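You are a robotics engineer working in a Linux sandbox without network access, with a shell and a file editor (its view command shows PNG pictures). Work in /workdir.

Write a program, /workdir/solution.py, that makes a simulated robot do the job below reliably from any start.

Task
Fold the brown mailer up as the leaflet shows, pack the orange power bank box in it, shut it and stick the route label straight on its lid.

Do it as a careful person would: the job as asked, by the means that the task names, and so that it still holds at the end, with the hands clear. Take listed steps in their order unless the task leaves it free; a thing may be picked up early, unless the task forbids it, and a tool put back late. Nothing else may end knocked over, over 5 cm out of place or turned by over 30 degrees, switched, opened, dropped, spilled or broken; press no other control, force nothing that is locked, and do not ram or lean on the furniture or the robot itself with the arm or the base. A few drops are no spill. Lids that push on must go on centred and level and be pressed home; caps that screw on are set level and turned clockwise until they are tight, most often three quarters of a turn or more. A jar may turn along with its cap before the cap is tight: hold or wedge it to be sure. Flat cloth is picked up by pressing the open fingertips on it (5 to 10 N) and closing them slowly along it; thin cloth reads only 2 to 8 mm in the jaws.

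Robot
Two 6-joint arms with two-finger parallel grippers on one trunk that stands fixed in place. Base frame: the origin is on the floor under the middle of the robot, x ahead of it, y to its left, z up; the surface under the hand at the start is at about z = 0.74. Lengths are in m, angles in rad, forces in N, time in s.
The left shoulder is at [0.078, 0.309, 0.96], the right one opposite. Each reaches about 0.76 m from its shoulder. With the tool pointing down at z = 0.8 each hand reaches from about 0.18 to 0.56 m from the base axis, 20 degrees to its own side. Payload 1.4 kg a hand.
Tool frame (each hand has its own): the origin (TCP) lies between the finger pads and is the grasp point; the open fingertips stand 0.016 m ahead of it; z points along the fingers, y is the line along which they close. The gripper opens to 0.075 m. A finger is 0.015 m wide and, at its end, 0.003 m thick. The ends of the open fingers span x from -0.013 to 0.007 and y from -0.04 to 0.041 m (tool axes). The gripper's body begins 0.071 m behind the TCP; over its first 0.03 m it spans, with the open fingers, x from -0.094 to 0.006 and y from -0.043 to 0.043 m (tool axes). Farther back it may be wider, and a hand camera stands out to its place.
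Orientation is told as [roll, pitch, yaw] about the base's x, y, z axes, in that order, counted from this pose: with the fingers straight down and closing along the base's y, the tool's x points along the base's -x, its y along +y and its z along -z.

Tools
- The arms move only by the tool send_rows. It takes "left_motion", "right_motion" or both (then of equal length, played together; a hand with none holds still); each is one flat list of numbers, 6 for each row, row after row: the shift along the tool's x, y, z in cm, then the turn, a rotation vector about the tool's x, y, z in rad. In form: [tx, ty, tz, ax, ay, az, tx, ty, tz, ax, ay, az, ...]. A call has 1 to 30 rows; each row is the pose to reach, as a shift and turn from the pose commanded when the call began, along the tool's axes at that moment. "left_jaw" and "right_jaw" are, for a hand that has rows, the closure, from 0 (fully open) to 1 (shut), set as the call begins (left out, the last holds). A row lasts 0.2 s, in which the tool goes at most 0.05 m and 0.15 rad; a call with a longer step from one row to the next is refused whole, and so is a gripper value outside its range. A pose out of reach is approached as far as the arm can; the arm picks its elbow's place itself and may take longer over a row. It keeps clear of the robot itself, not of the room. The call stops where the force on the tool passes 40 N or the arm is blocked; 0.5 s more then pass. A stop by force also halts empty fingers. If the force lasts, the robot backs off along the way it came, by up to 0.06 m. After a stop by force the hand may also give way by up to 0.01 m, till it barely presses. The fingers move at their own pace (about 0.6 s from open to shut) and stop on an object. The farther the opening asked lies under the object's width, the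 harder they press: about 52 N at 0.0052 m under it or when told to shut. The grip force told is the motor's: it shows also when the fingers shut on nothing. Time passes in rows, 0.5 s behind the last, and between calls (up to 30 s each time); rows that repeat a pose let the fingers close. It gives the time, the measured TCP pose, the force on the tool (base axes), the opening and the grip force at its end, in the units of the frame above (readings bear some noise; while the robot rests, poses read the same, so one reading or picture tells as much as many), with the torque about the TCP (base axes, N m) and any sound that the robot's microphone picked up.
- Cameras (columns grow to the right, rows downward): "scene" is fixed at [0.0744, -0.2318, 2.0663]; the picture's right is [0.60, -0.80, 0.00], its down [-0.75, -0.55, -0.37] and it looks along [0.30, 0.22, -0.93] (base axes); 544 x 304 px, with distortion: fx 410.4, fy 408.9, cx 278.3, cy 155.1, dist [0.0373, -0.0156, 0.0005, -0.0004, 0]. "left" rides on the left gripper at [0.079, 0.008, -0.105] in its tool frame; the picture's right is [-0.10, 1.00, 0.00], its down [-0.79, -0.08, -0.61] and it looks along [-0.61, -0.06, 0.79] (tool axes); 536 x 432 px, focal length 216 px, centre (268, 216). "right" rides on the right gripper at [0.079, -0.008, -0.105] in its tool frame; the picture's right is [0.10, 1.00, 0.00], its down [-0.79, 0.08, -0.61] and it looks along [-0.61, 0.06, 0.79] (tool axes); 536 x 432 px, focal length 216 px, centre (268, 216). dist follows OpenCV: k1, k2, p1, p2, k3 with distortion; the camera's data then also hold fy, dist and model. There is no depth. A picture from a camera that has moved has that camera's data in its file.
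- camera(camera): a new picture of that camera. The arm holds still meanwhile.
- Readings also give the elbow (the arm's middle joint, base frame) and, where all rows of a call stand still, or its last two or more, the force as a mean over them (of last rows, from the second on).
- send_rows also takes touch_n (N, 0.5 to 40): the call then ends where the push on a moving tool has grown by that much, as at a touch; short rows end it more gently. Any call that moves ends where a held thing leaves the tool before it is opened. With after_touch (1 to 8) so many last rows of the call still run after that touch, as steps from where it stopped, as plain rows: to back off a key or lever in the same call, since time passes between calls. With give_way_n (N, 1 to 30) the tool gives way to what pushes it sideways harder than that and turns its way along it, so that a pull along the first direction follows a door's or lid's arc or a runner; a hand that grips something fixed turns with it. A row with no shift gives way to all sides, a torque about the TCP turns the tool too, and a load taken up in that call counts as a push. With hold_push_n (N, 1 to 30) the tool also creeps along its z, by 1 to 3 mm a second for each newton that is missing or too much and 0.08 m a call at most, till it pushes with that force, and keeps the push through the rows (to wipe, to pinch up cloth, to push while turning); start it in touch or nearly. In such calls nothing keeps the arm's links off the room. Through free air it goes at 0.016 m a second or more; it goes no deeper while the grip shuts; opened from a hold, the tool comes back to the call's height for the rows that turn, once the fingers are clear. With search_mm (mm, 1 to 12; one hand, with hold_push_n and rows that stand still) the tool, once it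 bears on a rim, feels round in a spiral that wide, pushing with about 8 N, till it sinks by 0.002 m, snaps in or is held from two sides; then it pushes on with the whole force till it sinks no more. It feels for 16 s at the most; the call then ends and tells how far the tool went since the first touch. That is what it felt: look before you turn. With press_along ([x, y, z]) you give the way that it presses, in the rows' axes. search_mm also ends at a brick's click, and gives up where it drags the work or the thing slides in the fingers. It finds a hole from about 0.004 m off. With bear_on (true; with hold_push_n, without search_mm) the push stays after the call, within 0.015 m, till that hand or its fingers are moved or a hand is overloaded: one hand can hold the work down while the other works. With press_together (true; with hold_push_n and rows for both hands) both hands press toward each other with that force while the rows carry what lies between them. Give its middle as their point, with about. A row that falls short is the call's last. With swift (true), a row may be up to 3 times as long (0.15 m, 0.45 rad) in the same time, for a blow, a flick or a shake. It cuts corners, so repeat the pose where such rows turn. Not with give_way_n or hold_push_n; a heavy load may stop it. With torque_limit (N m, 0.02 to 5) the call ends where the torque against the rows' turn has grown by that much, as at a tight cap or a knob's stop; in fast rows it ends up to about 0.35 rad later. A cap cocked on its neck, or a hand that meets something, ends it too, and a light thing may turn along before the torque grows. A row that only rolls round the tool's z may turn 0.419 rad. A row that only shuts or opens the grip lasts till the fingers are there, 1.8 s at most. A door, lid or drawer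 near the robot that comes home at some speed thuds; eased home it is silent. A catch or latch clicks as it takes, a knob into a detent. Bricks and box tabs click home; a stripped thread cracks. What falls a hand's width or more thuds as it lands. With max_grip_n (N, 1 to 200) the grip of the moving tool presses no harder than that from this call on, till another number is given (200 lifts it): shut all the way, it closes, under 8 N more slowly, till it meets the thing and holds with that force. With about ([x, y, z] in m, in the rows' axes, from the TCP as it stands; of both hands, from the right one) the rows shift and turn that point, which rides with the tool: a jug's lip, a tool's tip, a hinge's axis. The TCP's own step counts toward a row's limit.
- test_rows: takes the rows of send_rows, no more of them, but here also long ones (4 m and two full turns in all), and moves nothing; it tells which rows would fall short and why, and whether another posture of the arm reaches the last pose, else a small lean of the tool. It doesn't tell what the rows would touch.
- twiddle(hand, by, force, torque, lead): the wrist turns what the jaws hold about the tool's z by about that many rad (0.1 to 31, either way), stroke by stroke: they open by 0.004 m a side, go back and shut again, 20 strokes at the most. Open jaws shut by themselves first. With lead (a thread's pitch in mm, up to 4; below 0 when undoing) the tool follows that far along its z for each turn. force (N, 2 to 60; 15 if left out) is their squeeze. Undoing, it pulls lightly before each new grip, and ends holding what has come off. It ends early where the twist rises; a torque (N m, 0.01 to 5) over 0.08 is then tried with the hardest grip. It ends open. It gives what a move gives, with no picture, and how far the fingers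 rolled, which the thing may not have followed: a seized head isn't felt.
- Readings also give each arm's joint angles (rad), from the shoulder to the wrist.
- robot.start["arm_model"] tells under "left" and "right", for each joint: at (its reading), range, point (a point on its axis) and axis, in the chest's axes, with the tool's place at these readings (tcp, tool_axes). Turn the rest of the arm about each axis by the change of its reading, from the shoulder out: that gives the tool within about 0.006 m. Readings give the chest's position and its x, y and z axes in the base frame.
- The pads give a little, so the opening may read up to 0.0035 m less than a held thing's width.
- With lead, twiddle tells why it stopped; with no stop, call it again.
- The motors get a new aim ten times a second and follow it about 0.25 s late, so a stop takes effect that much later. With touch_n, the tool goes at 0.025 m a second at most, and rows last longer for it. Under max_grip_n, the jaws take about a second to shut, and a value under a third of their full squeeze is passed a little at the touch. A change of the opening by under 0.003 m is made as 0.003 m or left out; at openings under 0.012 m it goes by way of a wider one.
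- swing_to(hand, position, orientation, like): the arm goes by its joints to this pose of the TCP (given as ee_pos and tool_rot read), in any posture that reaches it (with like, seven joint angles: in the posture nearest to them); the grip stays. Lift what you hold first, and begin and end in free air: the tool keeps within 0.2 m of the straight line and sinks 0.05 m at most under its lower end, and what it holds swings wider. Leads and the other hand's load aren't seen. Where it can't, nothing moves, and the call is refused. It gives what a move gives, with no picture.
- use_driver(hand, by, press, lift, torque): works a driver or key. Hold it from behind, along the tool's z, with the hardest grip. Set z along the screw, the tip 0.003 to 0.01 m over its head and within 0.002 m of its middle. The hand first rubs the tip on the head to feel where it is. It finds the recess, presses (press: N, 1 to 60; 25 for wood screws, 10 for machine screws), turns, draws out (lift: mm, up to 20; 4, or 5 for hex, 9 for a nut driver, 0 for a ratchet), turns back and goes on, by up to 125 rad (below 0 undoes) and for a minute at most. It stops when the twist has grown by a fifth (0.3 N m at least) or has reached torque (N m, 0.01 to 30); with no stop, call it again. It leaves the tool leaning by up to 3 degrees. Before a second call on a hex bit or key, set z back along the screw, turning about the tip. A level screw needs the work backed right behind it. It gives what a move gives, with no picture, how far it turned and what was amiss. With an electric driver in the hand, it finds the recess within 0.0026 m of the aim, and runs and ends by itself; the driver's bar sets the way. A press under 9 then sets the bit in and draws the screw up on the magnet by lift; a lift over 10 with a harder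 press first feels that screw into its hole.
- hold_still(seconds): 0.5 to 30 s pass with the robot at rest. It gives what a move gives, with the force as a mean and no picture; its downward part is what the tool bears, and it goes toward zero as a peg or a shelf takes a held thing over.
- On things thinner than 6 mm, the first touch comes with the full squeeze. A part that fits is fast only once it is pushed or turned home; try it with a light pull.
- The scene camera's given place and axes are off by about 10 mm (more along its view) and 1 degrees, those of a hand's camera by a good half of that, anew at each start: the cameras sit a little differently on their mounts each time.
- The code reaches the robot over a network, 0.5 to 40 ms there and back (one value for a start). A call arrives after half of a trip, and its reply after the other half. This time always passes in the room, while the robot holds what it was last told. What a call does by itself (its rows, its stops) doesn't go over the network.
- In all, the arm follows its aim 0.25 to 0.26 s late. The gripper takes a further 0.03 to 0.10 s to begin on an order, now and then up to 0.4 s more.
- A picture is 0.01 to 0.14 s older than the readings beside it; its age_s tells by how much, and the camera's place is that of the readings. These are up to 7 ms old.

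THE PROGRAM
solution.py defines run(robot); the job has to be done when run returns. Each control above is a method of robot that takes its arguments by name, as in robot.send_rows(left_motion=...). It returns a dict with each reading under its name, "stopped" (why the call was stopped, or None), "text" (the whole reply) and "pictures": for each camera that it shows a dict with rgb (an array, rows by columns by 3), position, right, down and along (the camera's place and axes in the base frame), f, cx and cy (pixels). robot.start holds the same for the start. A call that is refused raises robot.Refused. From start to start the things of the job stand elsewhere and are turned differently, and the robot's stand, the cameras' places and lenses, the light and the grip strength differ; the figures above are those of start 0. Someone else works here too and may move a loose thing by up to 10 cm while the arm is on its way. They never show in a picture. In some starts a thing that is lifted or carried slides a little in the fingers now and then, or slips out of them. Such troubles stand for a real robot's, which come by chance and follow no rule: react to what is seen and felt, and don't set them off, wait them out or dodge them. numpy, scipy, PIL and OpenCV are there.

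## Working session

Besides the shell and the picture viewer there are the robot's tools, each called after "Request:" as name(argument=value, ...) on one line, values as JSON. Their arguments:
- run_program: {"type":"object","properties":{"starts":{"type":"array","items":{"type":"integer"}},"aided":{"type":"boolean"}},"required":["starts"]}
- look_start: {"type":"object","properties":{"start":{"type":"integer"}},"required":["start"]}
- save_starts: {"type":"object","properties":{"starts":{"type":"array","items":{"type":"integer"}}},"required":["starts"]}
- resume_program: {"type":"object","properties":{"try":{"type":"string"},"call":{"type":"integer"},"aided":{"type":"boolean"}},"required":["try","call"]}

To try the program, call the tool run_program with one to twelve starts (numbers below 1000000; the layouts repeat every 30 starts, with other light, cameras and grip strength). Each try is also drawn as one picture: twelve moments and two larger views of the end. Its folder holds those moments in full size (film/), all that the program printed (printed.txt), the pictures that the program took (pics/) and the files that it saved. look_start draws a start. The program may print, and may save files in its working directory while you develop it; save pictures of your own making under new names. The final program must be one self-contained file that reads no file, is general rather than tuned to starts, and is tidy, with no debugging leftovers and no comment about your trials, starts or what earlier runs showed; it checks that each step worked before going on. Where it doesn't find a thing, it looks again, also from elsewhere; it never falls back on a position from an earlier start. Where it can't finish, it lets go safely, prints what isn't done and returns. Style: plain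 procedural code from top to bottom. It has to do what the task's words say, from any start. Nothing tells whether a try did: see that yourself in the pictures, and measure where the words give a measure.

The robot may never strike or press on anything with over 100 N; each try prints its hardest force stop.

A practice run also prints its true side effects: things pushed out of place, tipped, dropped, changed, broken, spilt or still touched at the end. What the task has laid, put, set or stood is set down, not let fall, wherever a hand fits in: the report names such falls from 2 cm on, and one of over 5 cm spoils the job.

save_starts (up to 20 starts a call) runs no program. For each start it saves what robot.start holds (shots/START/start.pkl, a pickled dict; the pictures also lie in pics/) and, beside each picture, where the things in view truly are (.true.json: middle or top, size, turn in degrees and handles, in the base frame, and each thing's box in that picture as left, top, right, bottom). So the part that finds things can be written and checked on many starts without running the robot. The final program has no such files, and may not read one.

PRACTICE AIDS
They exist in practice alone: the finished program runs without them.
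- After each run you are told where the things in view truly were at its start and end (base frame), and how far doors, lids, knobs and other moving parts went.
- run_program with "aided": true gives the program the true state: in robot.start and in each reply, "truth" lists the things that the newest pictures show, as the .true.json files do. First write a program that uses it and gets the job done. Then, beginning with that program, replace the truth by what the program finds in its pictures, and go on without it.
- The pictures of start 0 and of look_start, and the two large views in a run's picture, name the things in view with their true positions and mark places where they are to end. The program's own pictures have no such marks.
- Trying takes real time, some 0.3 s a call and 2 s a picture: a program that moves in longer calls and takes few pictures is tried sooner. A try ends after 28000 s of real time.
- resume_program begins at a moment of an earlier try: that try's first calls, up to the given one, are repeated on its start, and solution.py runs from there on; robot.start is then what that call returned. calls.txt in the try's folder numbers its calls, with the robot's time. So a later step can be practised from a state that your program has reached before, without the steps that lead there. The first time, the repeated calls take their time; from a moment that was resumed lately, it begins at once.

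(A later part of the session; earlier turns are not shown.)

```bash
cd /workdir && cat src/e_room.py && cat src/n_run.py
```

```text
# ---------------------------------------------------------------- seeing the other things
# Label frame: origin in its middle, y from the end that stands out of the feeder to the other.
# Leaflet frame: origin in the middle of its foot, y toward its back.

BANK = np.array([55, 25, 15.0])
LABEL = np.array([30, 37, 0.0])
FEEDER = np.array([60, 59, 37.5])
FEEDER_AT = pose([0, 46, -37.5])
LEAFLET = np.array([210, 164, 8.0])
LEAFLET_AT = pose([0, 0, 0], turn(X, 56)) @ pose([0, 164, -8])
GRID = np.stack(np.meshgrid(np.arange(100, 1000, 4.0), np.arange(-700, 900, 4.0), [TABLE], indexing='ij'), -1)[:, :, 0]


def largest_part(mask):
    _, parts, stats, _ = cv2.connectedComponentsWithStats(mask.astype(np.uint8))
    return (parts == 1 + stats[1:, cv2.CC_STAT_AREA].argmax()) if len(stats) > 1 else mask


def find_table(view):
    """Where on the grid the table is."""
    bare = cv2.morphologyEx(is_table(sample(view.rgb, project(view, GRID)[0])).astype(np.uint8), cv2.MORPH_OPEN, np.ones((3, 3)))
    bare = largest_part(cv2.dilate(bare, np.ones((1, 61)))) & (bare > 0)
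    if bare.sum() < 10000:
        return None
    low, high = np.percentile(GRID[bare], [0.3, 99.7], axis=0)
    return ((GRID >= low) & (GRID <= high)).all(-1)


def within_table(points):
    """How far points lie inside the table's edges."""
    low, high = S.edges
    return np.minimum(points[..., :2] - low, high - points[..., :2]).min(-1)


def find_leaflet(view):
    def outline(frame):
        points, outward = block_outline(view, frame @ LEAFLET_AT @ pose(8 * Z), LEAFLET * [1, 1, 0], 100)
        low = points[:, 2] < TABLE + 90
        return points[low], outward[low]

    frame, score = search_outline(view, on_table(720, 80, -90), outline, whiteness(view.rgb) * ~is_card(view.rgb),
                                  is_table(view.rgb), [(300, 15, 24, 4), (16, 4, 4, 1)])
    return frame if score > 0.3 else None


def find_bank(view, near=None):
    """The pose of the power bank box where it lies flat: on the table, or about where it is expected.

    Under glare it is as pale as the card, so away from the mailer and the leaflet any warm colour counts.
    """
    taken = cv2.dilate(silhouette(view, S.mailer), np.ones((5, 5)))
    for T, half in [S.things[name] for name in ('leaflet', 'feeder') if name in S.things]:
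        cv2.fillConvexPoly(taken, project(view, block_outline(view, T, half + 8)[0])[0].astype(np.int32), 1)
    red, blue = view.rgb[..., 0], view.rgb[..., 2]
    warm = np.clip((red - 1.25 * blue - 20) / 25, 0, 1) * (taken == 0)
    orange = cv2.morphologyEx(np.maximum(orangeness(view.rgb), warm), cv2.MORPH_CLOSE, np.ones((3, 3)))
    if near is None:
        spot = cv2.boxFilter(sample(orange, project(view, GRID + 25 * Z)[0]) * shrunk(S.table, 5), -1, (21, 21))
        near, stages = pose(GRID.reshape(-1, 3)[spot.argmax()] + 15 * Z), [(42, 7, 90, 10)]
    else:
        stages = [(24, 4, 18, 6)]
    frame, score = search_outline(view, near, lambda T: block_outline(view, T, BANK), orange, 1 - orange,
                                  stages + [(6, 2, 8, 2), (2, 0.5, 2, 0.5)])
    return frame if score > 0.4 else None


def find_label(view, near, stages):
    """The label's pose, about where it is expected."""
    light = np.clip(view.rgb[..., 2] / max(np.percentile(sample(view.rgb[..., 2], project(
        view, apply(near, np.random.default_rng(0).uniform(-LABEL, LABEL, (200, 3))))[0]), 90), 120), 0, 1)
    white = np.clip((light - 0.5) / 0.35, 0, 1)
    frame, score = search_outline(view, near, lambda T: block_outline(view, T, LABEL), white, 1 - white, stages)
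    return frame if score > 0.3 else None


def find_feeder(view):
    """The pose of the label on its feeder."""
    white = whiteness(view.rgb) * ~is_card(view.rgb)
    dark = (view.rgb.max(-1) < 150) & ~is_table(view.rgb) & ~is_card(view.rgb)
    top = project(view, GRID + 75 * Z)[0]
    spot = np.minimum(cv2.boxFilter(sample(white, top), -1, (15, 15)), 1.5 * cv2.boxFilter(
        sample(dark.astype(np.float32), top), -1, (41, 41))) * cv2.erode(S.table.astype(np.uint8), np.ones((9, 9)))
    around = cv2.boxFilter(sample(is_table(view.rgb).astype(np.float32), top), -1, (71, 71))
    near = pose(GRID.reshape(-1, 3)[(spot * around ** 2).argmax()] + 75 * Z, turn(Z, -90))
    near, score = search_outline(view, near, lambda T: block_outline(view, T @ FEEDER_AT, FEEDER), dark,
                                 is_table(view.rgb), [(24, 6, 180, 6), (6, 2, 4, 2)])
    return find_label(view, near, [(21, 3, 9, 3), (3, 1, 3, 1)]) if score > 0.25 else None


def find_blank(view):
    box, score = search_mailer(view, mailer(on_table(420, 80, 0), FLAT), [(270, 15, 180, 6), (12, 4, 4, 1)])
    return box if score > 0.3 else None


# ---------------------------------------------------------------- the job

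def measure_up():
    for _ in range(3):
        try:
            return calibrate()
        except Failed as reason:
            print('Measuring up went wrong:', reason)
    raise Failed('the arms could not be calibrated')


def until(done, work, most, what):
    """Work on one stage of the job, a step at a time, till it is seen to be done."""
    S.last_step = S.failed_step = None
    for _ in range(most):
        if done():
            return
        work()
    if not done():
        raise Failed(what)


def fold_walls():
    until(bank_is_clear, lambda: attempt(park_bank), 5, 'the power bank box is in the way')
    until(lambda: S.mailer.folds['back'] > 86, work_on_walls, 34, 'the front and back walls are not up')


def fold_sides():
    for mark in '-+':
        until(lambda: 'inner' + mark in S.fixed, lambda: work_on_side(mark), 20, 'a side wall is not rolled in')
        if S.arm['right'].busy:
            attempt(let_go, 'right', 30, 55)


def pack_and_shut():
    until(lambda: 'lid' in S.fixed, work_on_lid, 16, 'the mailer is not packed and shut')


def label_lid():
    until(lambda: S.labelled, lambda: attempt(lay_label if S.label_taken else take_label), 8, 'the label is not on the lid')
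    until(lambda: S.rubbed, lambda: attempt(rub_label), 2, 'the label is not rubbed down')


def do_job():
    fold_walls()
    fold_sides()
    pack_and_shut()
    label_lid()


def run(robot):
    wake_up(robot)
    S.packed = S.label_taken = S.labelled = S.rubbed = False
    try:
        measure_up()
        do_job()
        print('Done.')
    except Failed as reason:
        print('Not done:', reason)
    if S.label_taken:
        attempt(put_label_back)
    with_both_hands(back_off)
    with_both_hands(park)
```

```bash
cd /workdir && cat src/g_observe.py && cat src/i_walls.py
```

```text
# ---------------------------------------------------------------- looking round

def looks_at(hand, target, near, far, lowest, highest=85):
    """Random postures, well clear of everything, in which the hand's camera looks at a point from between two distances."""
    random, n = np.random.default_rng(2), 2500
    bearing, rise = random.uniform(0, 360, (n, 1)), random.uniform(lowest, highest, (n, 1))
    out = cos(rise) * (cos(bearing) * X + sin(bearing) * Y) + sin(rise) * Z
    lens = pointing(random.normal(0, 0.1, (n, 3)) - out, X + 0.01 * Y, random.uniform(0, 360, (n, 1))) @ turn(X, -15)
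    q = posture(hand, pose(target + out * random.uniform(near, far, (n, 1)), lens) @ inverse(S.arm[hand].mount))
    q = q[(joint_margin(q) > 0.1) & (q[:, 2] > 0.6)]
    return q[clearance(hand, q, OPEN, obstacles() + blocks_of(S.mailer)) > 32]


def park_free_hands():
    for hand in HANDS:
        if not S.arm[hand].busy:
            park(hand)


def find(finder, what):
    """Find a thing in the scene picture; failing that with the free hands parked, and then from their cameras."""
    free = [hand for hand in HANDS if not S.arm[hand].busy]
    for camera in ['scene', 'scene'] + 2 * free:
        if camera != 'scene':
            postures = looks_at(camera, np.array([450, -180 * SIDE[camera], TABLE]), 380, 480, 55)
            travel(camera, postures[np.random.default_rng().integers(len(postures))])
        found = finder(look(camera))
        if found is not None:
            return found
        park_free_hands()
    raise Failed(f'{what} is not to be seen')


def survey():
    """Find everything on the table."""
    for hand in HANDS:
        park(hand, OPEN)
    S.table = find(find_table, 'the table')
    S.edges = GRID[S.table].min(0)[:2], GRID[S.table].max(0)[:2]
    S.things['leaflet'] = (find(find_leaflet, 'the leaflet') @ LEAFLET_AT, LEAFLET)
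    S.things['feeder'] = (find(find_feeder, 'the label feeder') @ FEEDER_AT, FEEDER)
    S.mailer = mailer(find(find_blank, 'the mailer'), FLAT)
    S.things['bank'] = (find(find_bank, 'the power bank box'), BANK)


def hidden(eye, points, balls):
    rays = points - eye
    shares = np.clip((balls[0] - eye) @ rays.T / (rays ** 2).sum(1), 0, 1)
    return (np.linalg.norm(eye + shares[..., None] * rays - balls[0][:, None], axis=-1) < balls[1][:, None]).any(0)


def doubt_left(hand, q, m, spread):
    """How unsure the mailer's pose and creases would still be after a picture from a posture."""
    view, own = view_from(hand, forward(hand, q)), arm_balls(hand, q, S.arm[hand].gap)
    eye, edges = view.T[:3, 3], visible_edges(view, m, slice(None, None, 2))
    seen = ~hidden(eye, edges.points, (own[0][:18], own[1][:18] + 3)) & ~hidden(eye, edges.points, balls_now(OTHER[hand]))
    backed = edges.clear & table_behind(eye, edges.points - eye)
    camera, rates = edge_rates(view, edges, m)
    J = np.c_[rates, camera]
    information = (J.T * seen * np.where(backed, 1, 0.04)) @ J + np.diag(np.r_[spread, spreads(1.3, 0.3)] ** -2.0)
    return np.sqrt(np.diag(np.linalg.inv(information)))[:len(spread)]


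def take_best_view(hands, m, doubts, highest=85):
    """Bring one of some hands to where its camera tells most about the creases that are in doubt."""
    spread, names = mailer_spread(2.5, 1, doubts), [name for name in doubts if doubts[name] > 4]
    target = np.mean([(m.poses[name] @ MIDDLE[name])[:3, 3] for name in names], 0)
    wanted = [5 + NAMES.index(name) for name in names]

    def cost(choice):
        hand, q = choice
        return np.log(1 + doubt_left(hand, q, m, spread)[wanted] ** 2).mean() + 0.12 * np.linalg.norm(q - S.arm[hand].q)

    choices = [(hand, q) for hand in hands if not S.arm[hand].busy
               for q in looks_at(hand, target, 170, 330, 12, highest)[:70 // len(hands)]]
    for hand, q in sorted(choices, key=cost)[:3]:
        try:
            return travel(hand, q)
        except Failed:
            continue


def shows_mailer(hand):
    view = view_from(hand, tool_pose(hand))
    return visible_edges(view, S.mailer, slice(None, None, 2)).clear.sum() > 25 and pixel_size(view, S.mailer.box) < 2


def best_fit(views, m, shift, doubts, guesses):
    spread = mailer_spread(shift, shift / 2.5, doubts)
    fits = [track_mailer(views, folded(m, guess | S.fixed), spread) for guess in ({}, *guesses)]
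    if 4 < m.folds['back'] < 33:
        spread = np.maximum(spread, np.r_[spreads([0, 0, 4], [3, 3, 0]), mailer_spread(0, 0, {'back': 4})[6:]])
        fits.append(track_mailer(views, rocked(m, S.rock if S.rock > 3 else m.folds['back']), spread))
    return max(fits, key=lambda fit: fit.score)


def observe(folds=None, shift=2.5, eyes=(), guesses=()):
    """Find the mailer anew. `folds` gives the expected angle and its doubt for creases that have changed.

    One of the hands in `eyes` first goes to where it sees those creases best. `guesses` are other states that they may be in.
    """
    folds = {name: (angle, 3) for name, angle in S.mailer.folds.items() if abs(angle) > 3} | (folds or {})
    m = S.mailer = folded(S.mailer, {name: angle for name, (angle, _) in folds.items()} | S.fixed)
    doubts = {name: doubt for name, (_, doubt) in folds.items() if name not in S.fixed}
    for widen in (1, 2, 3):
        if eyes and widen == 3:
            park_free_hands()
        if eyes and widen != 2 and max(doubts.values(), default=0) > 4:
            take_best_view(eyes, m, doubts)
        views = [look('scene')] + [look(hand) for hand in HANDS if shows_mailer(hand)]
        if widen > 1:
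            m = moved(m, search_mailer(views[0], m, [(130, 10, 42, 6), (8, 2, 6, 2)])[0])
            doubts |= {name: max(doubts.get(name, 0), 7) for name in ('lid', 'tuck') if name not in S.fixed}
        fit = best_fit(views, m, shift, {name: doubt * widen for name, doubt in doubts.items()}, guesses)
        if fit.count > 60 and fit.misfit < 0.03 * widen:
            S.mailer, S.rock = folded(levelled(fit.mailer), S.fixed), -np.degrees(fit.mailer.box[2, 1])
            return
    raise Failed('the mailer does not look as expected')


def sprung(folds):
    """Roughly where creases spring back to from some angles."""
    return {name: 0.6 * angle for name, angle in folds.items()}


def make_room(hand, ways):
    """Park the other hand, if it is free and in the way."""
    other = OTHER[hand]
    if not S.arm[other].busy and gap_between(stance_at(hand, ways, OPEN), stance_now(other)) < 32:
        park(other)


def reach(hand, ways, gap):
    """Travel to the first of some waypoints."""
    make_room(hand, ways)
    travel(hand, posture(hand, pose_of(ways[0])), gap)
    return ways


def approach(hand, ways_for, gap):
    """Travel to the first of the waypoints that ways_for(mailer) gives, look again from there, and give them anew."""
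    before = reach(hand, ways_for(S.mailer), gap)
    observe()
    ways = ways_for(S.mailer)
    if np.linalg.norm(ways[0].p - before[0].p) > 20:
        raise Failed('the mailer was moved')
    return ways


def grasp(hand, force, least, most):
    """Shut the jaws, and check by their opening that they hold what they should."""
    set_jaws(hand, 0, force)
    wait(0.5)
    if not least < S.arm[hand].gap < most:
        raise Failed(f'the {hand} hand got no proper grip')
    S.arm[hand].busy = True


def let_go(hand, gap=30, back=50):
    if S.arm[hand].push.any():
        move({hand: [shifted(way_now(hand))]})
    set_jaws(hand, gap, 200)
    S.arm[hand].busy, S.arm[hand].load = False, NO_LOAD
    move({hand: [shifted(way_now(hand), back=back)]}, 80)


def back_off(hand):
    """Let go of what a hand holds, and draw it back. The power bank box is set down first; the label is kept."""
    arm, blocks = S.arm[hand], obstacles() + blocks_of(S.mailer)
    if hand == 'right' and S.label_taken:
        return
    if len(arm.load) and 44 < arm.gap < 54:
        put_bank_back(hand)
    move({hand: [shifted(way_now(hand))]})
    set_jaws(hand, min(OPEN, arm.gap + 20) * (arm.gap > 1), 200)
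    arm.busy, arm.load = False, NO_LOAD
    if clearance(hand, arm.q, arm.gap, blocks) < 25:
        retreats = [shifted(way_now(hand), up * Z - SIDE[hand] * out * Y, back) for up, out, back in
                    ((12, 0, 45), (45, 0, 15), (10, 40, 25), (50, 0, 0), (5, 50, 0), (20, 0, 15))]
        q = posture(hand, np.array([pose_of(w) for w in retreats]))
        own = stance(hand, q, motor_aims(hand, q), arm.gap)
        rooms = np.minimum.reduce([300 * joint_margin(q), gap_to_body(own), gap_between(own, stance_now(OTHER[hand]))])
        retreat = [retreats[np.argmax(np.nan_to_num(rooms, nan=-300).clip(max=4))]]
        if gap_to_blocks(balls_now(OTHER[hand]), blocks) > 15:
            make_room(hand, retreat)
        move({hand: retreat}, 60)


def with_both_hands(action):
    """Do something with each hand; one that cannot tries again after the other."""
    waiting = sorted(HANDS, key=lambda hand: S.arm[hand].busy)
    for _ in range(4):
        if waiting:
            try:
                action(waiting[0])
                del waiting[0]
            except Failed as reason:
                print(f'{action.__name__} went wrong: {reason}')
                waiting.reverse()


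def attempt(step, *arguments):
    """Run one step; if it goes wrong, back off and see how things stand.

    A step notes in S.unsure the creases that it has begun to work on, with the angles that they are to take.
    """
    S.last_step, S.failed_step, S.unsure = step, None, {}
    S.tries[step] += 1
    try:
        step(*arguments)
    except Failed as reason:
        print(f'{step.__name__} went wrong: {reason}')
        S.failed_step, S.failures = step, S.failures + 1
        with_both_hands(back_off)
        take_stock()
        with_both_hands(park)
        take_stock()


def take_stock():
    folds = {name: (S.mailer.folds[name], 6) for name in ('front', 'back', 'lid', 'tuck')}
    try:
        observe(folds | {name: (angle, 16) for name, angle in S.unsure.items()}, 10, HANDS, [S.mailer.folds, sprung(S.unsure)])
    except Failed as reason:
        print(reason)
    if 'bank' not in S.things and not S.packed:
        S.things['bank'] = (find(find_bank, 'the power bank box'), BANK)
# ---------------------------------------------------------------- the front wall
# A crease springs back by a quarter of its angle and some 17 degrees, even if held for ten seconds: so all are overfolded.

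def pinch_rooms(m, hand, **k):
    ways = [anchor_way(m, **k, tilt=tilt, gap=70, behind=10, press=17) for tilt in (0, 32)]
    return [ease(hand, ways, 70), headroom(55, **k), within_table(ways[0].p) - 5]


def plan_pinch(m, hand):
    return search(lambda **k: pinch_rooms(m, hand, **k), **GRIPS, lean=(-35, 0, 35))


def pinch_front():
    """Raise the front wall a little off the table: the outer finger grips its edge and rolls it up about the inner."""
    hand, plan = best_hand(plan_pinch, S.mailer)
    k, rest = agreed(plan), S.mailer.folds['front']
    tilt, gap = np.clip(rest - 8, -2.3, 0), WALL + 6.3
    land(hand, k, tilt, 17)

    def pinching(rolled, press=17, **more):
        return anchor_way(S.mailer, **k, tilt=tilt + rolled, gap=gap - rolled / 15, behind=7.8, press=press, **more)

    move({hand: [pinching(0, toward_outer=0.2 * (tilt < 0))] * 2}, jaws={hand: WALL + 2.3}, max_grip_n=200)
    move({hand: [pinching(rolled) for rolled in (4, 10, 18, 25, 32)]}, 40)
    wait(5)
    move({hand: [pinching(32, 4), anchor_way(S.mailer, **k, tilt=tilt + 32, gap=OPEN, behind=7.8, height=55)]}, jaws={hand: OPEN})
    observe({'front': (rest + 8, 8)}, 3, [hand])


def overfold_ways(m, along, side, lean):
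    return [front_way(m, along, side, lean, angle, press=2) for angle in np.linspace(90, 142, 5)]


def plan_overfold(m, hand):
    return search(lambda **k: [ease(hand, seize_ways(m, **k) + overfold_ways(m, **k), 20), headroom(24, **k)],
                  **GRIPS, lean=(-35, 0, 35))


def fold_front():
    hand, plan = best_hand(plan_overfold, S.mailer)
    k = agreed(plan)
    make_room(hand, overfold_ways(S.mailer, **k))
    seize(hand, k)
    move({hand: overfold_ways(S.mailer, **k)}, 60)
    wait(9)
    move({hand: [front_way(S.mailer, **k, angle=angle, press=1) for angle in np.linspace(142, 87, 5)]}, 60)
    let_go(hand)
    observe({'front': (84, 6)}, 4, [hand])


# ---------------------------------------------------------------- the back wall
# The mailer lies with its lid to the left. The left hand pushes the wall up while the right holds the base down.

def tilt_ways(m, **k):
    """Turning the front wall outward lifts the back of the blank off the table."""
    return [front_way(m, **k, angle=angle, press=1) for angle in (65, 46, 27, 45, 62)]


def straddle_ways(m, **k):
    return [anchor_way(m, **k, tilt=tilt, gap=OPEN, behind=42, height=height, press=press)
            for tilt, height, press in ((-10, 22, 0), (3, -3, 0), (3, 1.5, 11), (3, 3, 0), (3, 85, 0))]


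def prop_ways(m, along, side, lean):
    """The shut fingers go down behind the front wall and pin the base; they lean out of the lid's way only then."""
    return placed(crease_frame(m, 'front'), [
        way(along * Y - behind * X + height * Z, across(angle, side, lean), push=-press * Z) for behind, height, angle, press in
        ((42, 85, 80, 0), (42, 8, 80, 0), (32, 5, 56, 0), (31, -2, 56, 0), (31, 3, 56, 12))])


def creep_ways(m, along, side, lean_out, lean):
    """In under the lid, to just behind the back wall."""
    return placed(crease_frame(m, 'back'), [
        way(out * X - along * Y + height * Z, across(angle, side, mix(lean_out, lean, share))) for out, height, angle, share in
        ((245, 55, 32, 0), (195, 42, 22, 0), (130, 38, 15, 0.5), (35, 38, 10, 1))])


def plough_ways(m, angles, along, side, lean, **_):
    return placed(crease_frame(m, 'back'), [
        way(47 * ray(angle) + 4.5 * ray(angle - 90) - along * Y, across(10 + 0.42 * (angle - 60), side, lean),
            push=ray(angle + 90) * (angle - 50) / 17) for angle in angles])


def plan_tilt(m):
    return search(lambda **k: [ease('right', seize_ways(m, **k) + tilt_ways(m, **k), 5), ease('right', straddle_ways(m, **k), OPEN),
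                               within_table(straddle_ways(m, **k)[-1].p) - 10, headroom(58, **k)],
                  **GRIPS, lean=(-30, 0, 30))


def plan_prop(m):
    return search(lambda **k: [ease('right', prop_ways(m, **k)), within_table(prop_ways(m, **k)[-1].p) - 10, headroom(62, **k)],
                  **GRIPS, lean=(-30, 0, 30))


def plan_plough(m, along):
    return search(lambda **k: [ease('left', creep_ways(m, along, **k) + plough_ways(m, (70, 110, 160), along, **k))],
                  side=[1, -1], lean_out=(-35, 0, 35), lean=(-30, 0, 30))


def raise_back():
    """Get the left fingertip behind the back wall, and bend the wall up far enough to stay clear of the table."""
    holder = agreed(plan_tilt(S.mailer))
    k = dict(agreed(plan_plough(S.mailer, holder['along'])), along=holder['along'])
    reach('left', creep_ways(S.mailer, **k), 0)
    seize('right', holder)
    S.unsure = {'front': 75, 'back': 15, 'lid': 0}
    move({'right': tilt_ways(S.mailer, **holder)[:3]}, 40)
    move({'left': creep_ways(S.mailer, **k)}, 80)
    move({'right': tilt_ways(S.mailer, **holder)[3:]}, 40)
    set_jaws('right', OPEN, 200)
    straddle = straddle_ways(S.mailer, **holder)
    bear_down('right', straddle[:3], 30)
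    S.mailer, S.arm['left'].busy = moved(S.mailer, S.mailer.box @ pose(-12 * Y)), True
    observe({'back': (40, 10), 'lid': (0, 8), 'front': (70, 8)}, 10)
    S.unsure['back'] = 45
    drive({'left': plough_ways(S.mailer, (60, 80, 95, 106), **k)}, 15)
    wait(7)
    move({'left': plough_ways(S.mailer, (80, 60), **k) + creep_ways(S.mailer, **k)[:1:-1]}, 80)
    move({'right': straddle[3:]})
    S.arm['left'].busy = S.arm['right'].busy = False
    observe({'back': (50, 8), 'lid': (0, 6), 'front': (72, 6)}, 4, ['right'])


def fold_back():
    holder = agreed(plan_prop(S.mailer))
    k = dict(agreed(plan_plough(S.mailer, holder['along'])), along=holder['along'])
    reach('left', creep_ways(S.mailer, **k)[2:], 0)
    props = approach('right', lambda m: prop_ways(m, **holder), 0)
    S.unsure = {'front': 68, 'back': 90, 'lid': -20, 'back ear+': -35, 'back ear-': -35}
    bear_down('right', props, 50)
    move({'left': creep_ways(S.mailer, **k)[3:] + plough_ways(S.mailer, [70], **k)}, 70)
    drive({'left': plough_ways(S.mailer, (84, 98, 113, 128, 142, 154), **k)}, 27)
    for _ in range(5):
        drive({'left': plough_ways(S.mailer, [163], **k)}, 42)
        wait(2)
    ways = plough_ways(S.mailer, (142, 128, 113, 98, 84), **k)
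    move({'left': ways[:3] + [shifted(ways[3]), shifted(ways[4]), shifted(ways[4], 20 * Z, 50)]}, 70)
    move({'right': [props[2], shifted(props[2], back=50), shifted(props[2], 45 * Z, 50)]})
    observe({'back': (90, 8), 'lid': (-20, 10), 'front': (68, 7), 'back ear+': (-35, 15), 'back ear-': (-35, 15)}, 4, HANDS)


def station_for_walls():
    planners = [plan_prop, lambda m: plan_plough(m, plan_prop(m).options['along'])]
    if S.mailer.folds['back'] < 35:
        planners += [plan_tilt, lambda m: best_hand(plan_overfold, folded(m, {'front': 50}))[1]]
    return station(folded(S.mailer, {'front': 80}), np.array([410, 60, 0]), planners)


def work_on_walls():
    folds = S.mailer.folds
    if folds['front'] < 23 or folds['front'] < 30 and S.failed_step == carry_by_front:
        awkward = best_hand(plan_pinch, S.mailer)[1].room < 16 - 3 * max(0, S.tries[shove_blank] - 2) - 8 * (folds['front'] > 12)
        return attempt(shove_blank if awkward else pinch_front)
    goal = station_for_walls()
    if folds['front'] < 38 or goal is not S.mailer.box:
        return attempt(carry_by_front, goal)
    if folds['front'] < (74 if folds['back'] < 35 else 58):
        return attempt(fold_front)
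    attempt(raise_back if folds['back'] < 35 else fold_back)
```

```bash
cd /workdir && cat src/c_motion.py
```

```text
# ---------------------------------------------------------------- moving

def way(p, R, tip=TIP, push=(0, 0, 0)):
    """A waypoint: the tool's point `tip` lies at p, its axes are R, and it bears on things with `push`."""
    return SimpleNamespace(p=np.array(p, float), R=R, tip=np.array(tip, float), push=np.array(push, float))


def placed(frame, ways):
    """Waypoints given in a frame, in the base frame."""
    R = frame[..., :3, :3]
    return [way(frame[..., :3, 3] + rotated(R, w.p), R @ w.R, w.tip, rotated(R, w.push)) for w in ways]


def shifted(w, by=0, back=0):
    """A waypoint without its push, shifted, and drawn back along the fingers."""
    return way(w.p + by - back * w.R[..., 2], w.R, w.tip)


def way_now(hand):
    T = forward(hand, S.arm[hand].q)
    return way(apply(T, TIP), T[:3, :3])


def pose_of(w):
    return pose(w.p - rotated(w.R, w.tip), w.R)


def take_readings(reply):
    for hand in HANDS:
        arm = S.arm[hand]
        R = Rotation.from_euler('xyz', reply[hand + '_tool_rot']).as_matrix() @ DOWN
        arm.read = motor_angles(hand, pose(np.array(reply[hand + '_ee_pos']) * 1e3, R))
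        if not np.abs(arm.read - np.array(reply[hand + '_joint angles'])[JOINTS]).max() < 0.004:
            arm.read = np.array(reply[hand + '_joint angles'])[JOINTS]
        arm.gap, arm.squeeze = reply[hand + '_finger_gap'] * 1e3, reply[hand + '_finger_force']
    S.clicks += 'click' in reply['text']


def restart_from_readings(hand, command=None):
    """Plan on from where the arm is; `command` is the pose that it was last told, if not that same one."""
    arm = S.arm[hand]
    arm.command = told_pose(hand, arm.read) if command is None else command
    arm.aim, arm.lead = arm.read, np.nan_to_num(motor_angles(hand, arm.command) - arm.read)
    arm.q, arm.push, arm.extra = arm.read + misreading(hand, arm.read), np.zeros(3), 0


def where_it_fell_short(hand, poses, text):
    """The command that a call left a hand with, when one of its rows could not be finished."""
    row = int(re.search(r'out of reach.*?row (\d+)', text)[1])
    short = re.search(hand + r' hand out of reach.*?short by ([\d.]+) m and ([\d.]+) rad', text)
    step = difference(poses[row - 1], poses[row])
    lacking = 1e3 * float(short[1]) + 300 * float(short[2]) if short else 0
    return nudged(poses[row], step * min(1, lacking / (np.linalg.norm(step[:3]) + 300 * np.linalg.norm(step[3:]) + 0.1)))


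def note_mishap(hand):
    S.arm[hand].mishaps = np.vstack([S.arm[hand].mishaps, S.arm[hand].read])


def send(aims, jaws=None, **options):
    """Run the motors through lists of aims, leading each joint by the lag that its friction causes."""
    poses, sources = {hand: [S.arm[hand].command] for hand in aims}, []
    for k in range(len(next(iter(aims.values())))):
        steps = {}
        for hand in aims:
            arm, change = S.arm[hand], aims[hand][k] - S.arm[hand].aim
            arm.aim = aims[hand][k]
            arm.lead = np.where(np.abs(change) > 3e-4, trailing(hand, arm.aim, change) + np.sign(change) * BACKLASH, arm.lead)
            steps[hand] = difference(told_pose(hand, np.clip(arm.aim + arm.lead, LOW, HIGH)), poses[hand][-1])
        rows = 1 + int(max(max(np.linalg.norm(d[:3]) / 48, np.linalg.norm(d[3:]) / 0.145) for d in steps.values()))
        sources += [k] * rows
        for hand, step in steps.items():
            poses[hand] += [nudged(poses[hand][-1], step * (i + 1) / rows) for i in range(rows)]
    for first in range(0, len(sources), 30):
        call = dict(options)
        for hand in aims:
            batch = inverse(S.arm[hand].command) @ np.array(poses[hand][1:][first:first + 30])
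            S.arm[hand].command = poses[hand][1:][first:first + 30][-1]
            call[hand + '_motion'] = np.c_[batch[:, :3, 3] / 10, to_rotvec(batch[:, :3, :3])].ravel().tolist()
            if hand in (jaws or {}):
                call[hand + '_jaw'] = float(1 - jaws[hand] / OPEN)
        reply = S.robot.send_rows(**call)
        take_readings(reply)
        for hand in aims:
            if re.search(f'{hand} hand(.: the force|.: the arm| out of reach)', reply['text']):
                note_mishap(hand)
        if reply['stopped']:
            for hand in HANDS:
                S.arm[hand].command, S.arm[hand].lost = told_pose(hand, S.arm[hand].read), True
            cut = re.search(r'row (\d+).*held thing left', reply['stopped'])
            if cut and not any(S.arm[hand].busy and f'({hand} hand)' in reply['stopped'] for hand in HANDS):
                for hand in HANDS:
                    if hand not in aims and S.arm[hand].busy:
                        send({hand: [S.arm[hand].aim]})
                return send({hand: aims[hand][sources[first + int(cut[1]) - 1]:] for hand in aims}, jaws, **options)
            for hand in HANDS:
                restart_from_readings(hand)
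            raise Failed(reply['stopped'])
        if 'out of reach' in reply['text']:
            reached = {hand: where_it_fell_short(hand, poses[hand][first:], reply['text']) for hand in aims}
            lacking = max(np.linalg.norm(difference(T, S.arm[hand].command) / spreads(2, 1)) for hand, T in reached.items())
            for hand in aims:
                if lacking > 1:
                    restart_from_readings(hand)
                S.arm[hand].command, S.arm[hand].lost = reached[hand], True
            if lacking > 1:
                raise Failed('the arm fell short of a pose')


def motor_aims(hand, q, tip=TIP, push=(0, 0, 0)):
    """What the motors must read for the arm to take postures and push there, short of counting as blocked."""
    T, axes, points = chain(hand, q)
    torques = load_torques(axes, points, apply(T, tip), push)
    torques = torques / np.maximum(1, np.abs(torques / STIFFNESS).max(-1, keepdims=True) / 0.14)
    return q - misreading(hand, q) + torques * (1 / STIFFNESS + SAG)


def move(ways, speed=100, jaws=None, insist=False, **options):
    """Move one or both hands in straight lines through lists of waypoints; speed is in mm a second.

    With `insist`, the hands go on making up for what drive() has found them to lack.
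    """
    for hand in ways:
        S.arm[hand].extra = S.arm[hand].extra * insist
    aims = {hand: [] for hand in ways}
    state = {hand: (S.arm[hand].q, S.arm[hand].push) for hand in ways}
    for i in range(max(map(len, ways.values()))):
        legs, rows = {}, 1
        for hand in ways:
            w, (q, push) = ways[hand][min(i, len(ways[hand]) - 1)], state[hand]
            begin = forward(hand, q) @ pose(w.tip)
            step = difference(pose(w.p, w.R), begin)
            legs[hand] = (w, begin, step, push)
            rows = max(rows, np.linalg.norm(step[:3]) / (0.2 * speed), np.linalg.norm(step[3:]) / 0.08,
                       np.linalg.norm(w.push - push) / 4)
        shares = np.linspace(0, 1, int(np.ceil(rows - 1e-3)) + 1)[1:]
        for hand, (w, begin, step, push) in legs.items():
            q = posture(hand, np.array([nudged(begin, step * t) for t in shares]) @ pose(-w.tip))
            if joint_margin(q).min() < -0.03:
                raise Failed(f'the {hand} hand cannot reach {np.round(w.p)}')
            aims[hand] += list(motor_aims(hand, q, w.tip, push + (w.push - push) * shares[:, None]) + S.arm[hand].extra)
            state[hand] = (q[-1], w.push)
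    for hand in ways:
        S.arm[hand].q, S.arm[hand].push = state[hand]
    send(aims, jaws, **options)


def drive(ways, most=20, speed=60):
    """Go through waypoints against a springy load, making up after each for what an arm lacks, by `most` mm at most."""
    for step in zip(*ways.values()):
        move({hand: [w] for hand, w in zip(ways, step)}, speed, insist=True)
        for hand, w in zip(ways, step):
            arm = S.arm[hand]
            extra = arm.extra + 0.8 * (arm.q - posture(hand, tool_pose(hand)))
            arm.extra = extra * min(1, most / max(np.linalg.norm(apply(forward(hand, arm.q + extra), w.tip) - w.p), 1))


def check_arrival(hand, most):
    if np.linalg.norm(apply(tool_pose(hand), TIP) - way_now(hand).p) > most:
        note_mishap(hand)
        raise Failed(f'the {hand} hand is held up on its way')


def bear_down(hand, ways, speed):
    """Go through waypoints that end in a push. Friction counts toward the force limit, so after a stop push less."""
    try:
        move({hand: ways}, speed)
    except Failed:
        move({hand: [way(ways[-1].p, ways[-1].R, ways[-1].tip, ways[-1].push / 2)]}, speed)
    check_arrival(hand, 20)


def set_jaws(hand, gap, force=None):
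    options = {} if force is None else {'max_grip_n': force}
    send({hand: [S.arm[hand].aim]}, {hand: gap}, **options)


def wait(seconds):
    take_readings(S.robot.hold_still(seconds=seconds))


def settle(hand):
    """In free air, take out what the arm still lacks to its aim."""
    arm = S.arm[hand]
    for _ in range(2):
        lacking = arm.aim - arm.read
        if np.linalg.norm(apply(forward(hand, arm.aim), TIP) - apply(forward(hand, arm.read), TIP)) < 1.5:
            return
        lag, rest = arm.lead + lacking, trailing(hand, arm.aim, 0)
        friction = trailing(hand, arm.aim, 1) - rest
        turned_back = rest + np.sign(lacking) * np.clip(np.abs(lag - rest), 0.75 * friction, 1.25 * friction)
        arm.lead = np.where(lacking * (arm.lead - rest) > 0, lag, np.where(np.abs(lacking) > 0.003, turned_back, arm.lead))
        send({hand: [arm.aim]})


def clearance(hand, q, gap, blocks):
    """How far postures keep from the table, the trunk, the other arm and the blocks."""
    own = stance(hand, q, q - misreading(hand, q), gap)
    return np.minimum.reduce([gap_to_table(own[0]), gap_to_blocks(own[0], blocks), gap_to_body(own),
                              gap_between(own, stance_now(OTHER[hand]))])


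def joint_path(hand, corners, per_row=1):
    """Postures along straight lines in joint space, so many to a row."""
    path = []
    for a, b in zip(corners, corners[1:]):
        probe = forward(hand, np.linspace(a, b, 9))
        length = np.linalg.norm(np.diff(probe[:, :3, 3], axis=0), axis=1).sum()
        rows = int(max(length / 38, np.linalg.norm(b - a) / 0.13)) + 1
        path += list(np.linspace(a, b, rows * per_row + 1)[1:])


def stopovers(hand, begin, goal, count):
    """Random postures above and behind those on the direct way between two."""
    random = np.random.default_rng(S.failures)
    T = forward(hand, begin + (goal - begin) * np.clip(random.uniform(-1, 2, (count, 1)), 0, 1))
    fingers, spread = T[:, :3, 2], random.uniform(0.1, 1, (count, 1))
    shift = spread * (Z * random.uniform(0, 300, (count, 1)) + random.normal(0, 50, (count, 3)))
    tilt = spread * (np.cross(Z, fingers) * random.random((count, 1)) + random.normal(0, 0.25, (count, 3)))
    q = posture(hand, pose(T[:, :3, 3] + shift - fingers * random.uniform(0, 90, (count, 1)), from_rotvec(tilt) @ T[:, :3, :3]))
    return q[joint_margin(q) > 0.05]


def free_path(hand, goal, gap, blocks):
    """A short path in joint space that keeps 25 mm clear, or near its two ends as far as they do."""
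    ends = np.array([S.arm[hand].q, goal])
    room, places = clearance(hand, ends, gap, blocks), forward(hand, ends)[:, :3, 3]

    def is_free(q, gain):
        away = np.linalg.norm(forward(hand, q)[:, None, :3, 3] - places, axis=-1)
        return clearance(hand, q, gap, blocks) >= np.minimum(25, (room - 2 + gain * away).min(1))

    for count, gain in ((100, 0.1), (200, 0.03), (400, 0)):
        nodes = stopovers(hand, *ends, count)
        nodes = np.vstack([ends, nodes[is_free(nodes, 2 * gain)]])
        cost = np.linalg.norm(nodes[:, None] - nodes, axis=-1) ** 1.2 + 0.4
        checked = set()
        for _ in range(400):
            lengths, toward = dijkstra(cost, indices=1, return_predecessors=True)
            if lengths[0] > 100:
                break
            route = [0]
            while route[-1] != 1:
                route.append(toward[route[-1]])
            for leg in set(zip(route, route[1:])) - checked:
                if is_free(joint_path(hand, nodes[list(leg)], 3), gain).all():
                    checked.add(leg)
                else:
                    cost[leg] = cost[leg[::-1]] = 1e3
            if checked >= set(zip(route, route[1:])):
                return joint_path(hand, nodes[route])
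    raise Failed(f'the {hand} hand has no free way')


def travel(hand, goal, gap=None):
    """Bring a hand through free air to a posture, and its jaws to an opening."""
    arm = S.arm[hand]
    if arm.busy and not len(arm.load):
        raise Failed(f'the {hand} hand has not let go')
    if joint_margin(goal) < -0.03:
        raise Failed(f'the {hand} hand cannot reach its goal')
    path = free_path(hand, goal, max(arm.gap, gap or 0), obstacles() + blocks_of(S.mailer))
    arm.q, arm.push, arm.extra = goal, np.zeros(3), 0
    send({hand: list(motor_aims(hand, np.vstack([path, goal])))}, None if gap is None else {hand: gap})
    if arm.lost:
        command_anew(hand)


def command_anew(hand):
    """After a call that was cut short, make sure of the commanded pose again by naming one."""
    T = told_pose(hand, S.arm[hand].aim)
    take_readings(S.robot.swing_to(hand=hand, position=(T[:3, 3] / 1e3).tolist(), orientation=Rotation.from_matrix(
        T[:3, :3] @ DOWN).as_euler('xyz').tolist(), like=np.insert(S.arm[hand].aim, 2, 0).tolist()))
    restart_from_readings(hand, T)
    S.arm[hand].lost = False


def parking(hand):
    return posture(hand, pose([200, -500 * SIDE[hand], 990], pointing(-Z, [-1, SIDE[hand] * 0.6, 0])))


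def park(hand, gap=None):
    if np.abs(S.arm[hand].q - parking(hand)).max() > 0.15:
        travel(hand, parking(hand), gap)


def obstacles():
    return list(S.things.values())


# ---------------------------------------------------------------- planning

def ease(hand, ways, gap=0, blocks=(), other=None, at=None):
    """The room that a hand has along waypoints: in its joints, and to the trunk, things, blocks and the other arm.

    The fingertips may touch the table and the blocks, and the hand may come close to the thing that it is `at`.
    Postures in which the arm has been stopped before count as cramped.
    Waypoints may hold many variants; each gets its own number.
    """
    q = posture(hand, np.array(np.broadcast_arrays(*map(pose_of, ways))).reshape(len(ways), -1, 4, 4))
    aims = motor_aims(hand, q, TIP, np.array(np.broadcast_arrays(*[w.push for w in ways])).reshape(len(ways), -1, 3))
    balls, _ = own = stance(hand, q, aims, gap)
    body = (balls[0][..., 6:, :], balls[1][6:])
    rooms = [150 * joint_margin(q), 150 * joint_margin(aims), 50 * (q[..., 2] - 0.55), gap_to_body(own),
             gap_to_table(body) + 8, gap_to_blocks(body, blocks) + 8]
    mishaps = np.exp(-((q[..., None, :] - S.arm[hand].mishaps) ** 2).sum(-1) / 0.3 ** 2).sum(-1)
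    rooms.append(np.maximum(40 - 22 * mishaps, -2))
    rooms += [gap_to_blocks(balls, [block]) + (12 if name == at else -5) for name, block in S.things.items()]
    if other:
        rooms.append(gap_between(own, other))
    room = np.nan_to_num(np.min(np.broadcast_arrays(*rooms), 0), nan=-150)
    return room.min(0) - 2 * np.log(np.exp((room.min(0) - room) / 10).mean(0))


def stance_at(hand, ways, gap):
    """A stance that covers an arm at each of some waypoints, before it pushes there and while it does."""
    q = posture(hand, np.array([pose_of(w) for w in ways]))
    pushing = [motor_aims(hand, at, w.tip, w.push) for at, w in zip(q, ways) if w.push.any()]
    return as_one(stance(hand, q, np.vstack([motor_aims(hand, q)] + pushing), gap))


def search(rooms, rounds=10, **options):
    """Pick the options that leave the most room. Each is a list of values, or a tuple: least, most liked and most.

    rooms(**options) gets a column of values for each option, and gives some rooms for each row; the least counts.
    """
    random = np.random.default_rng(S.failures)
    smooth = np.array([isinstance(option, tuple) for option in options.values()])
    liked = np.array([(o[1] - o[0]) / (o[2] - o[0]) if isinstance(o, tuple) else 0 for o in options.values()])

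    def values(shares):
        return {name: mix(o[0], o[2], share) if isinstance(o, tuple) else np.array(o)[(share * len(o)).astype(int)]
                for (name, o), share in zip(options.items(), shares)}

    fresh, pool = random.random((120, len(options))), np.zeros((0, len(options) + 2))
    fresh[:16, smooth] = liked[smooth]
    for _ in range(rounds):
        room = np.min(np.broadcast_arrays(*rooms(**values(fresh.T[..., None])), fresh[:, 0] + 25), 0)
        merit = np.minimum(room, 25) - 6 * np.abs(fresh - liked)[:, smooth].sum(1)
        pool = np.vstack([pool, np.c_[merit, room, fresh]])
        pool = pool[np.argsort(-pool[:, 0])[:14]]
        if pool[0, 0] > 24:
            break
        a, b, c = pool[random.integers([[6], [14], [14]], size=(3, 40)), 2:]
        fresh = np.where(smooth, np.clip(a + 0.6 * (b - c) + random.normal(0, 0.04, a.shape), 0, 1), a)
    return SimpleNamespace(room=pool[0, 1], merit=pool[0, 0], options=values(pool[0, 2:]))


def best_hand(planner, m):
    """The hand for which planner(m, hand) gives the better plan, and that plan."""
    return max(((hand, planner(m, hand)) for hand in HANDS), key=lambda choice: choice[1].merit)


def agreed(plan):
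    """A plan's options, if it leaves enough room."""
    if plan.room < -6:
        raise Failed('there is no room for the hand')
    return plan.options
```

```bash
cd /workdir && cat tmp/ld.py tmp/rt.py tmp/pv.py; grep -n '^==\|^!!' runs/099_start133/log.txt | tail -12; ls runs | tail -20
```

```text
import sys,pickle,os
os.environ['OMP_NUM_THREADS']='1'
sys.path.insert(0,'/workdir')
import core,harness
from core import *
from harness import I
def load(run,n):
    d=pickle.load(open(f'/workdir/runs/{run}/snaps.pkl','rb'))[n]
    S.label_taken=None; S.rock=0; vars(S).update(d['S']); S.last_step=S.failed_step=None; S.tries=collections.Counter()
    for h in HANDS:
        S.arm[h].lens.rgb=np.zeros(S.arm[h].lens.rgb,np.float32)
    return d
"""rt.py run call : replay the tracker calls made at a call"""
import sys; sys.path.insert(0,'/workdir/tmp')
from ld import *
np.set_printoptions(precision=2,suppress=True,linewidth=200)
run,n=sys.argv[1],int(sys.argv[2])
sn=pickle.load(open(f'/workdir/runs/{run}/snaps.pkl','rb')); load(run,max(k for k in sn if k<=n))
d=pickle.load(open(f'/workdir/runs/{run}/pics.pkl','rb')); P={p['n']:p for p in d['pics']}
for o in d['obs']:
    if o['n']==n:
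        ps=[P[k] for k in range(n-o['count']+1,n+1)]
        vs=[view_of(dict(p['picture'],rgb=cv2.imdecode(p['picture']['rgb'],1)),p['camera'],p['T']) for p in ps]
        m=mailer(o['box'],o['folds']); f=track_mailer(vs,m,o['spread']); t=harness.true_mailer(ps[-1]['truth'])
        loose=[k for k,s in zip(NAMES[1:],o['spread'][6:]) if s>4]
        print(''.join(p['camera'][0] for p in ps),{k:(round(m.folds[k]),round(f.mailer.folds[k]),round(t.folds[k])) for k in loose},'count',f.count,'share %.2f'%f.share,'cover',[round(cover(v,f.mailer)) for v in vs],'true',[round(cover(v,t)) for v in vs],'misfit',np.array([misfit(v,f.mailer) for v in vs]))
im=np.hstack([cv2.resize(np.where(is_card(v.rgb)[...,None],[255,0,255],v.rgb).astype(np.uint8),(536,432)) for v in vs]); cv2.imwrite('/workdir/tmp/a.png',im[...,::-1])
"""pv.py run call... : pictures of a run"""
import sys,pickle,cv2,numpy as np
from PIL import Image,ImageDraw
P=pickle.load(open(f'/workdir/runs/{sys.argv[1]}/pics.pkl','rb'))['pics']; W=[]
for n in map(int,sys.argv[2:]):
    p=min(P,key=lambda p:abs(p['n']-n)); im=Image.fromarray(cv2.imdecode(p['picture']['rgb'],1))
    if p['camera']=='scene':
        T=p['T']; c=np.array(p['truth']['brown mailer']['centre'])*1e3; l=(c-T[:3,3])@T[:3,:3]; u=(l[:2]/l[2]*p['picture']['f']+[p['picture']['cx'],p['picture']['cy']]).astype(int)
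        im=im.crop((u[0]-89,u[1]-72,u[0]+89,u[1]+72)).resize((536,432),Image.BICUBIC)
    else: im=im.rotate(180)
    ImageDraw.Draw(im).text((3,3),f"{p['n']} {p['camera']}",fill=(255,255,0)); W.append(im)
c=min(3,len(W)); O=Image.new('RGB',(536*c,432*((len(W)+c-1)//c)))
for i,a in enumerate(W): O.paste(a,(i%c*536,i//c*432))
O.save('/workdir/tmp/a.png')
399:== 449 let_go left 30 65 at (417,134,-83) t=767 cpu=76
403:== 452 pack_bank at (417,134,-83) t=775 cpu=86
418:== 469 fold_wing + at (429,132,-82) t=808 cpu=87
443:== 496 fold_wing - at (435,127,-81) t=857 cpu=90
469:== 524 shut_lid at (432,128,-82) t=908 cpu=93
495:== 553 take_label at (431,130,-81) t=956 cpu=96
505:== 562 lay_label at (431,130,-81) t=971 cpu=97
511:!! 570 lay_label went wrong: the right hand cannot reach [416. 109. 852.]
518:== 578 lay_label at (431,128,-82) t=995 cpu=99
534:== 596 rub_label at (432,130,-82) t=1034 cpu=100
544:!! 605 The label lies 31 mm and 1 degrees off its place.
545:!! 605 Done.
097_start21
097_start38
097_start39
097_start45
097_start5
097_start50
098_start60
098_start63
098_start68
098_start71
098_start74
098_start83
099_start121
099_start123
099_start124
099_start126
099_start128
099_start133
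099_start136
099_start137
```

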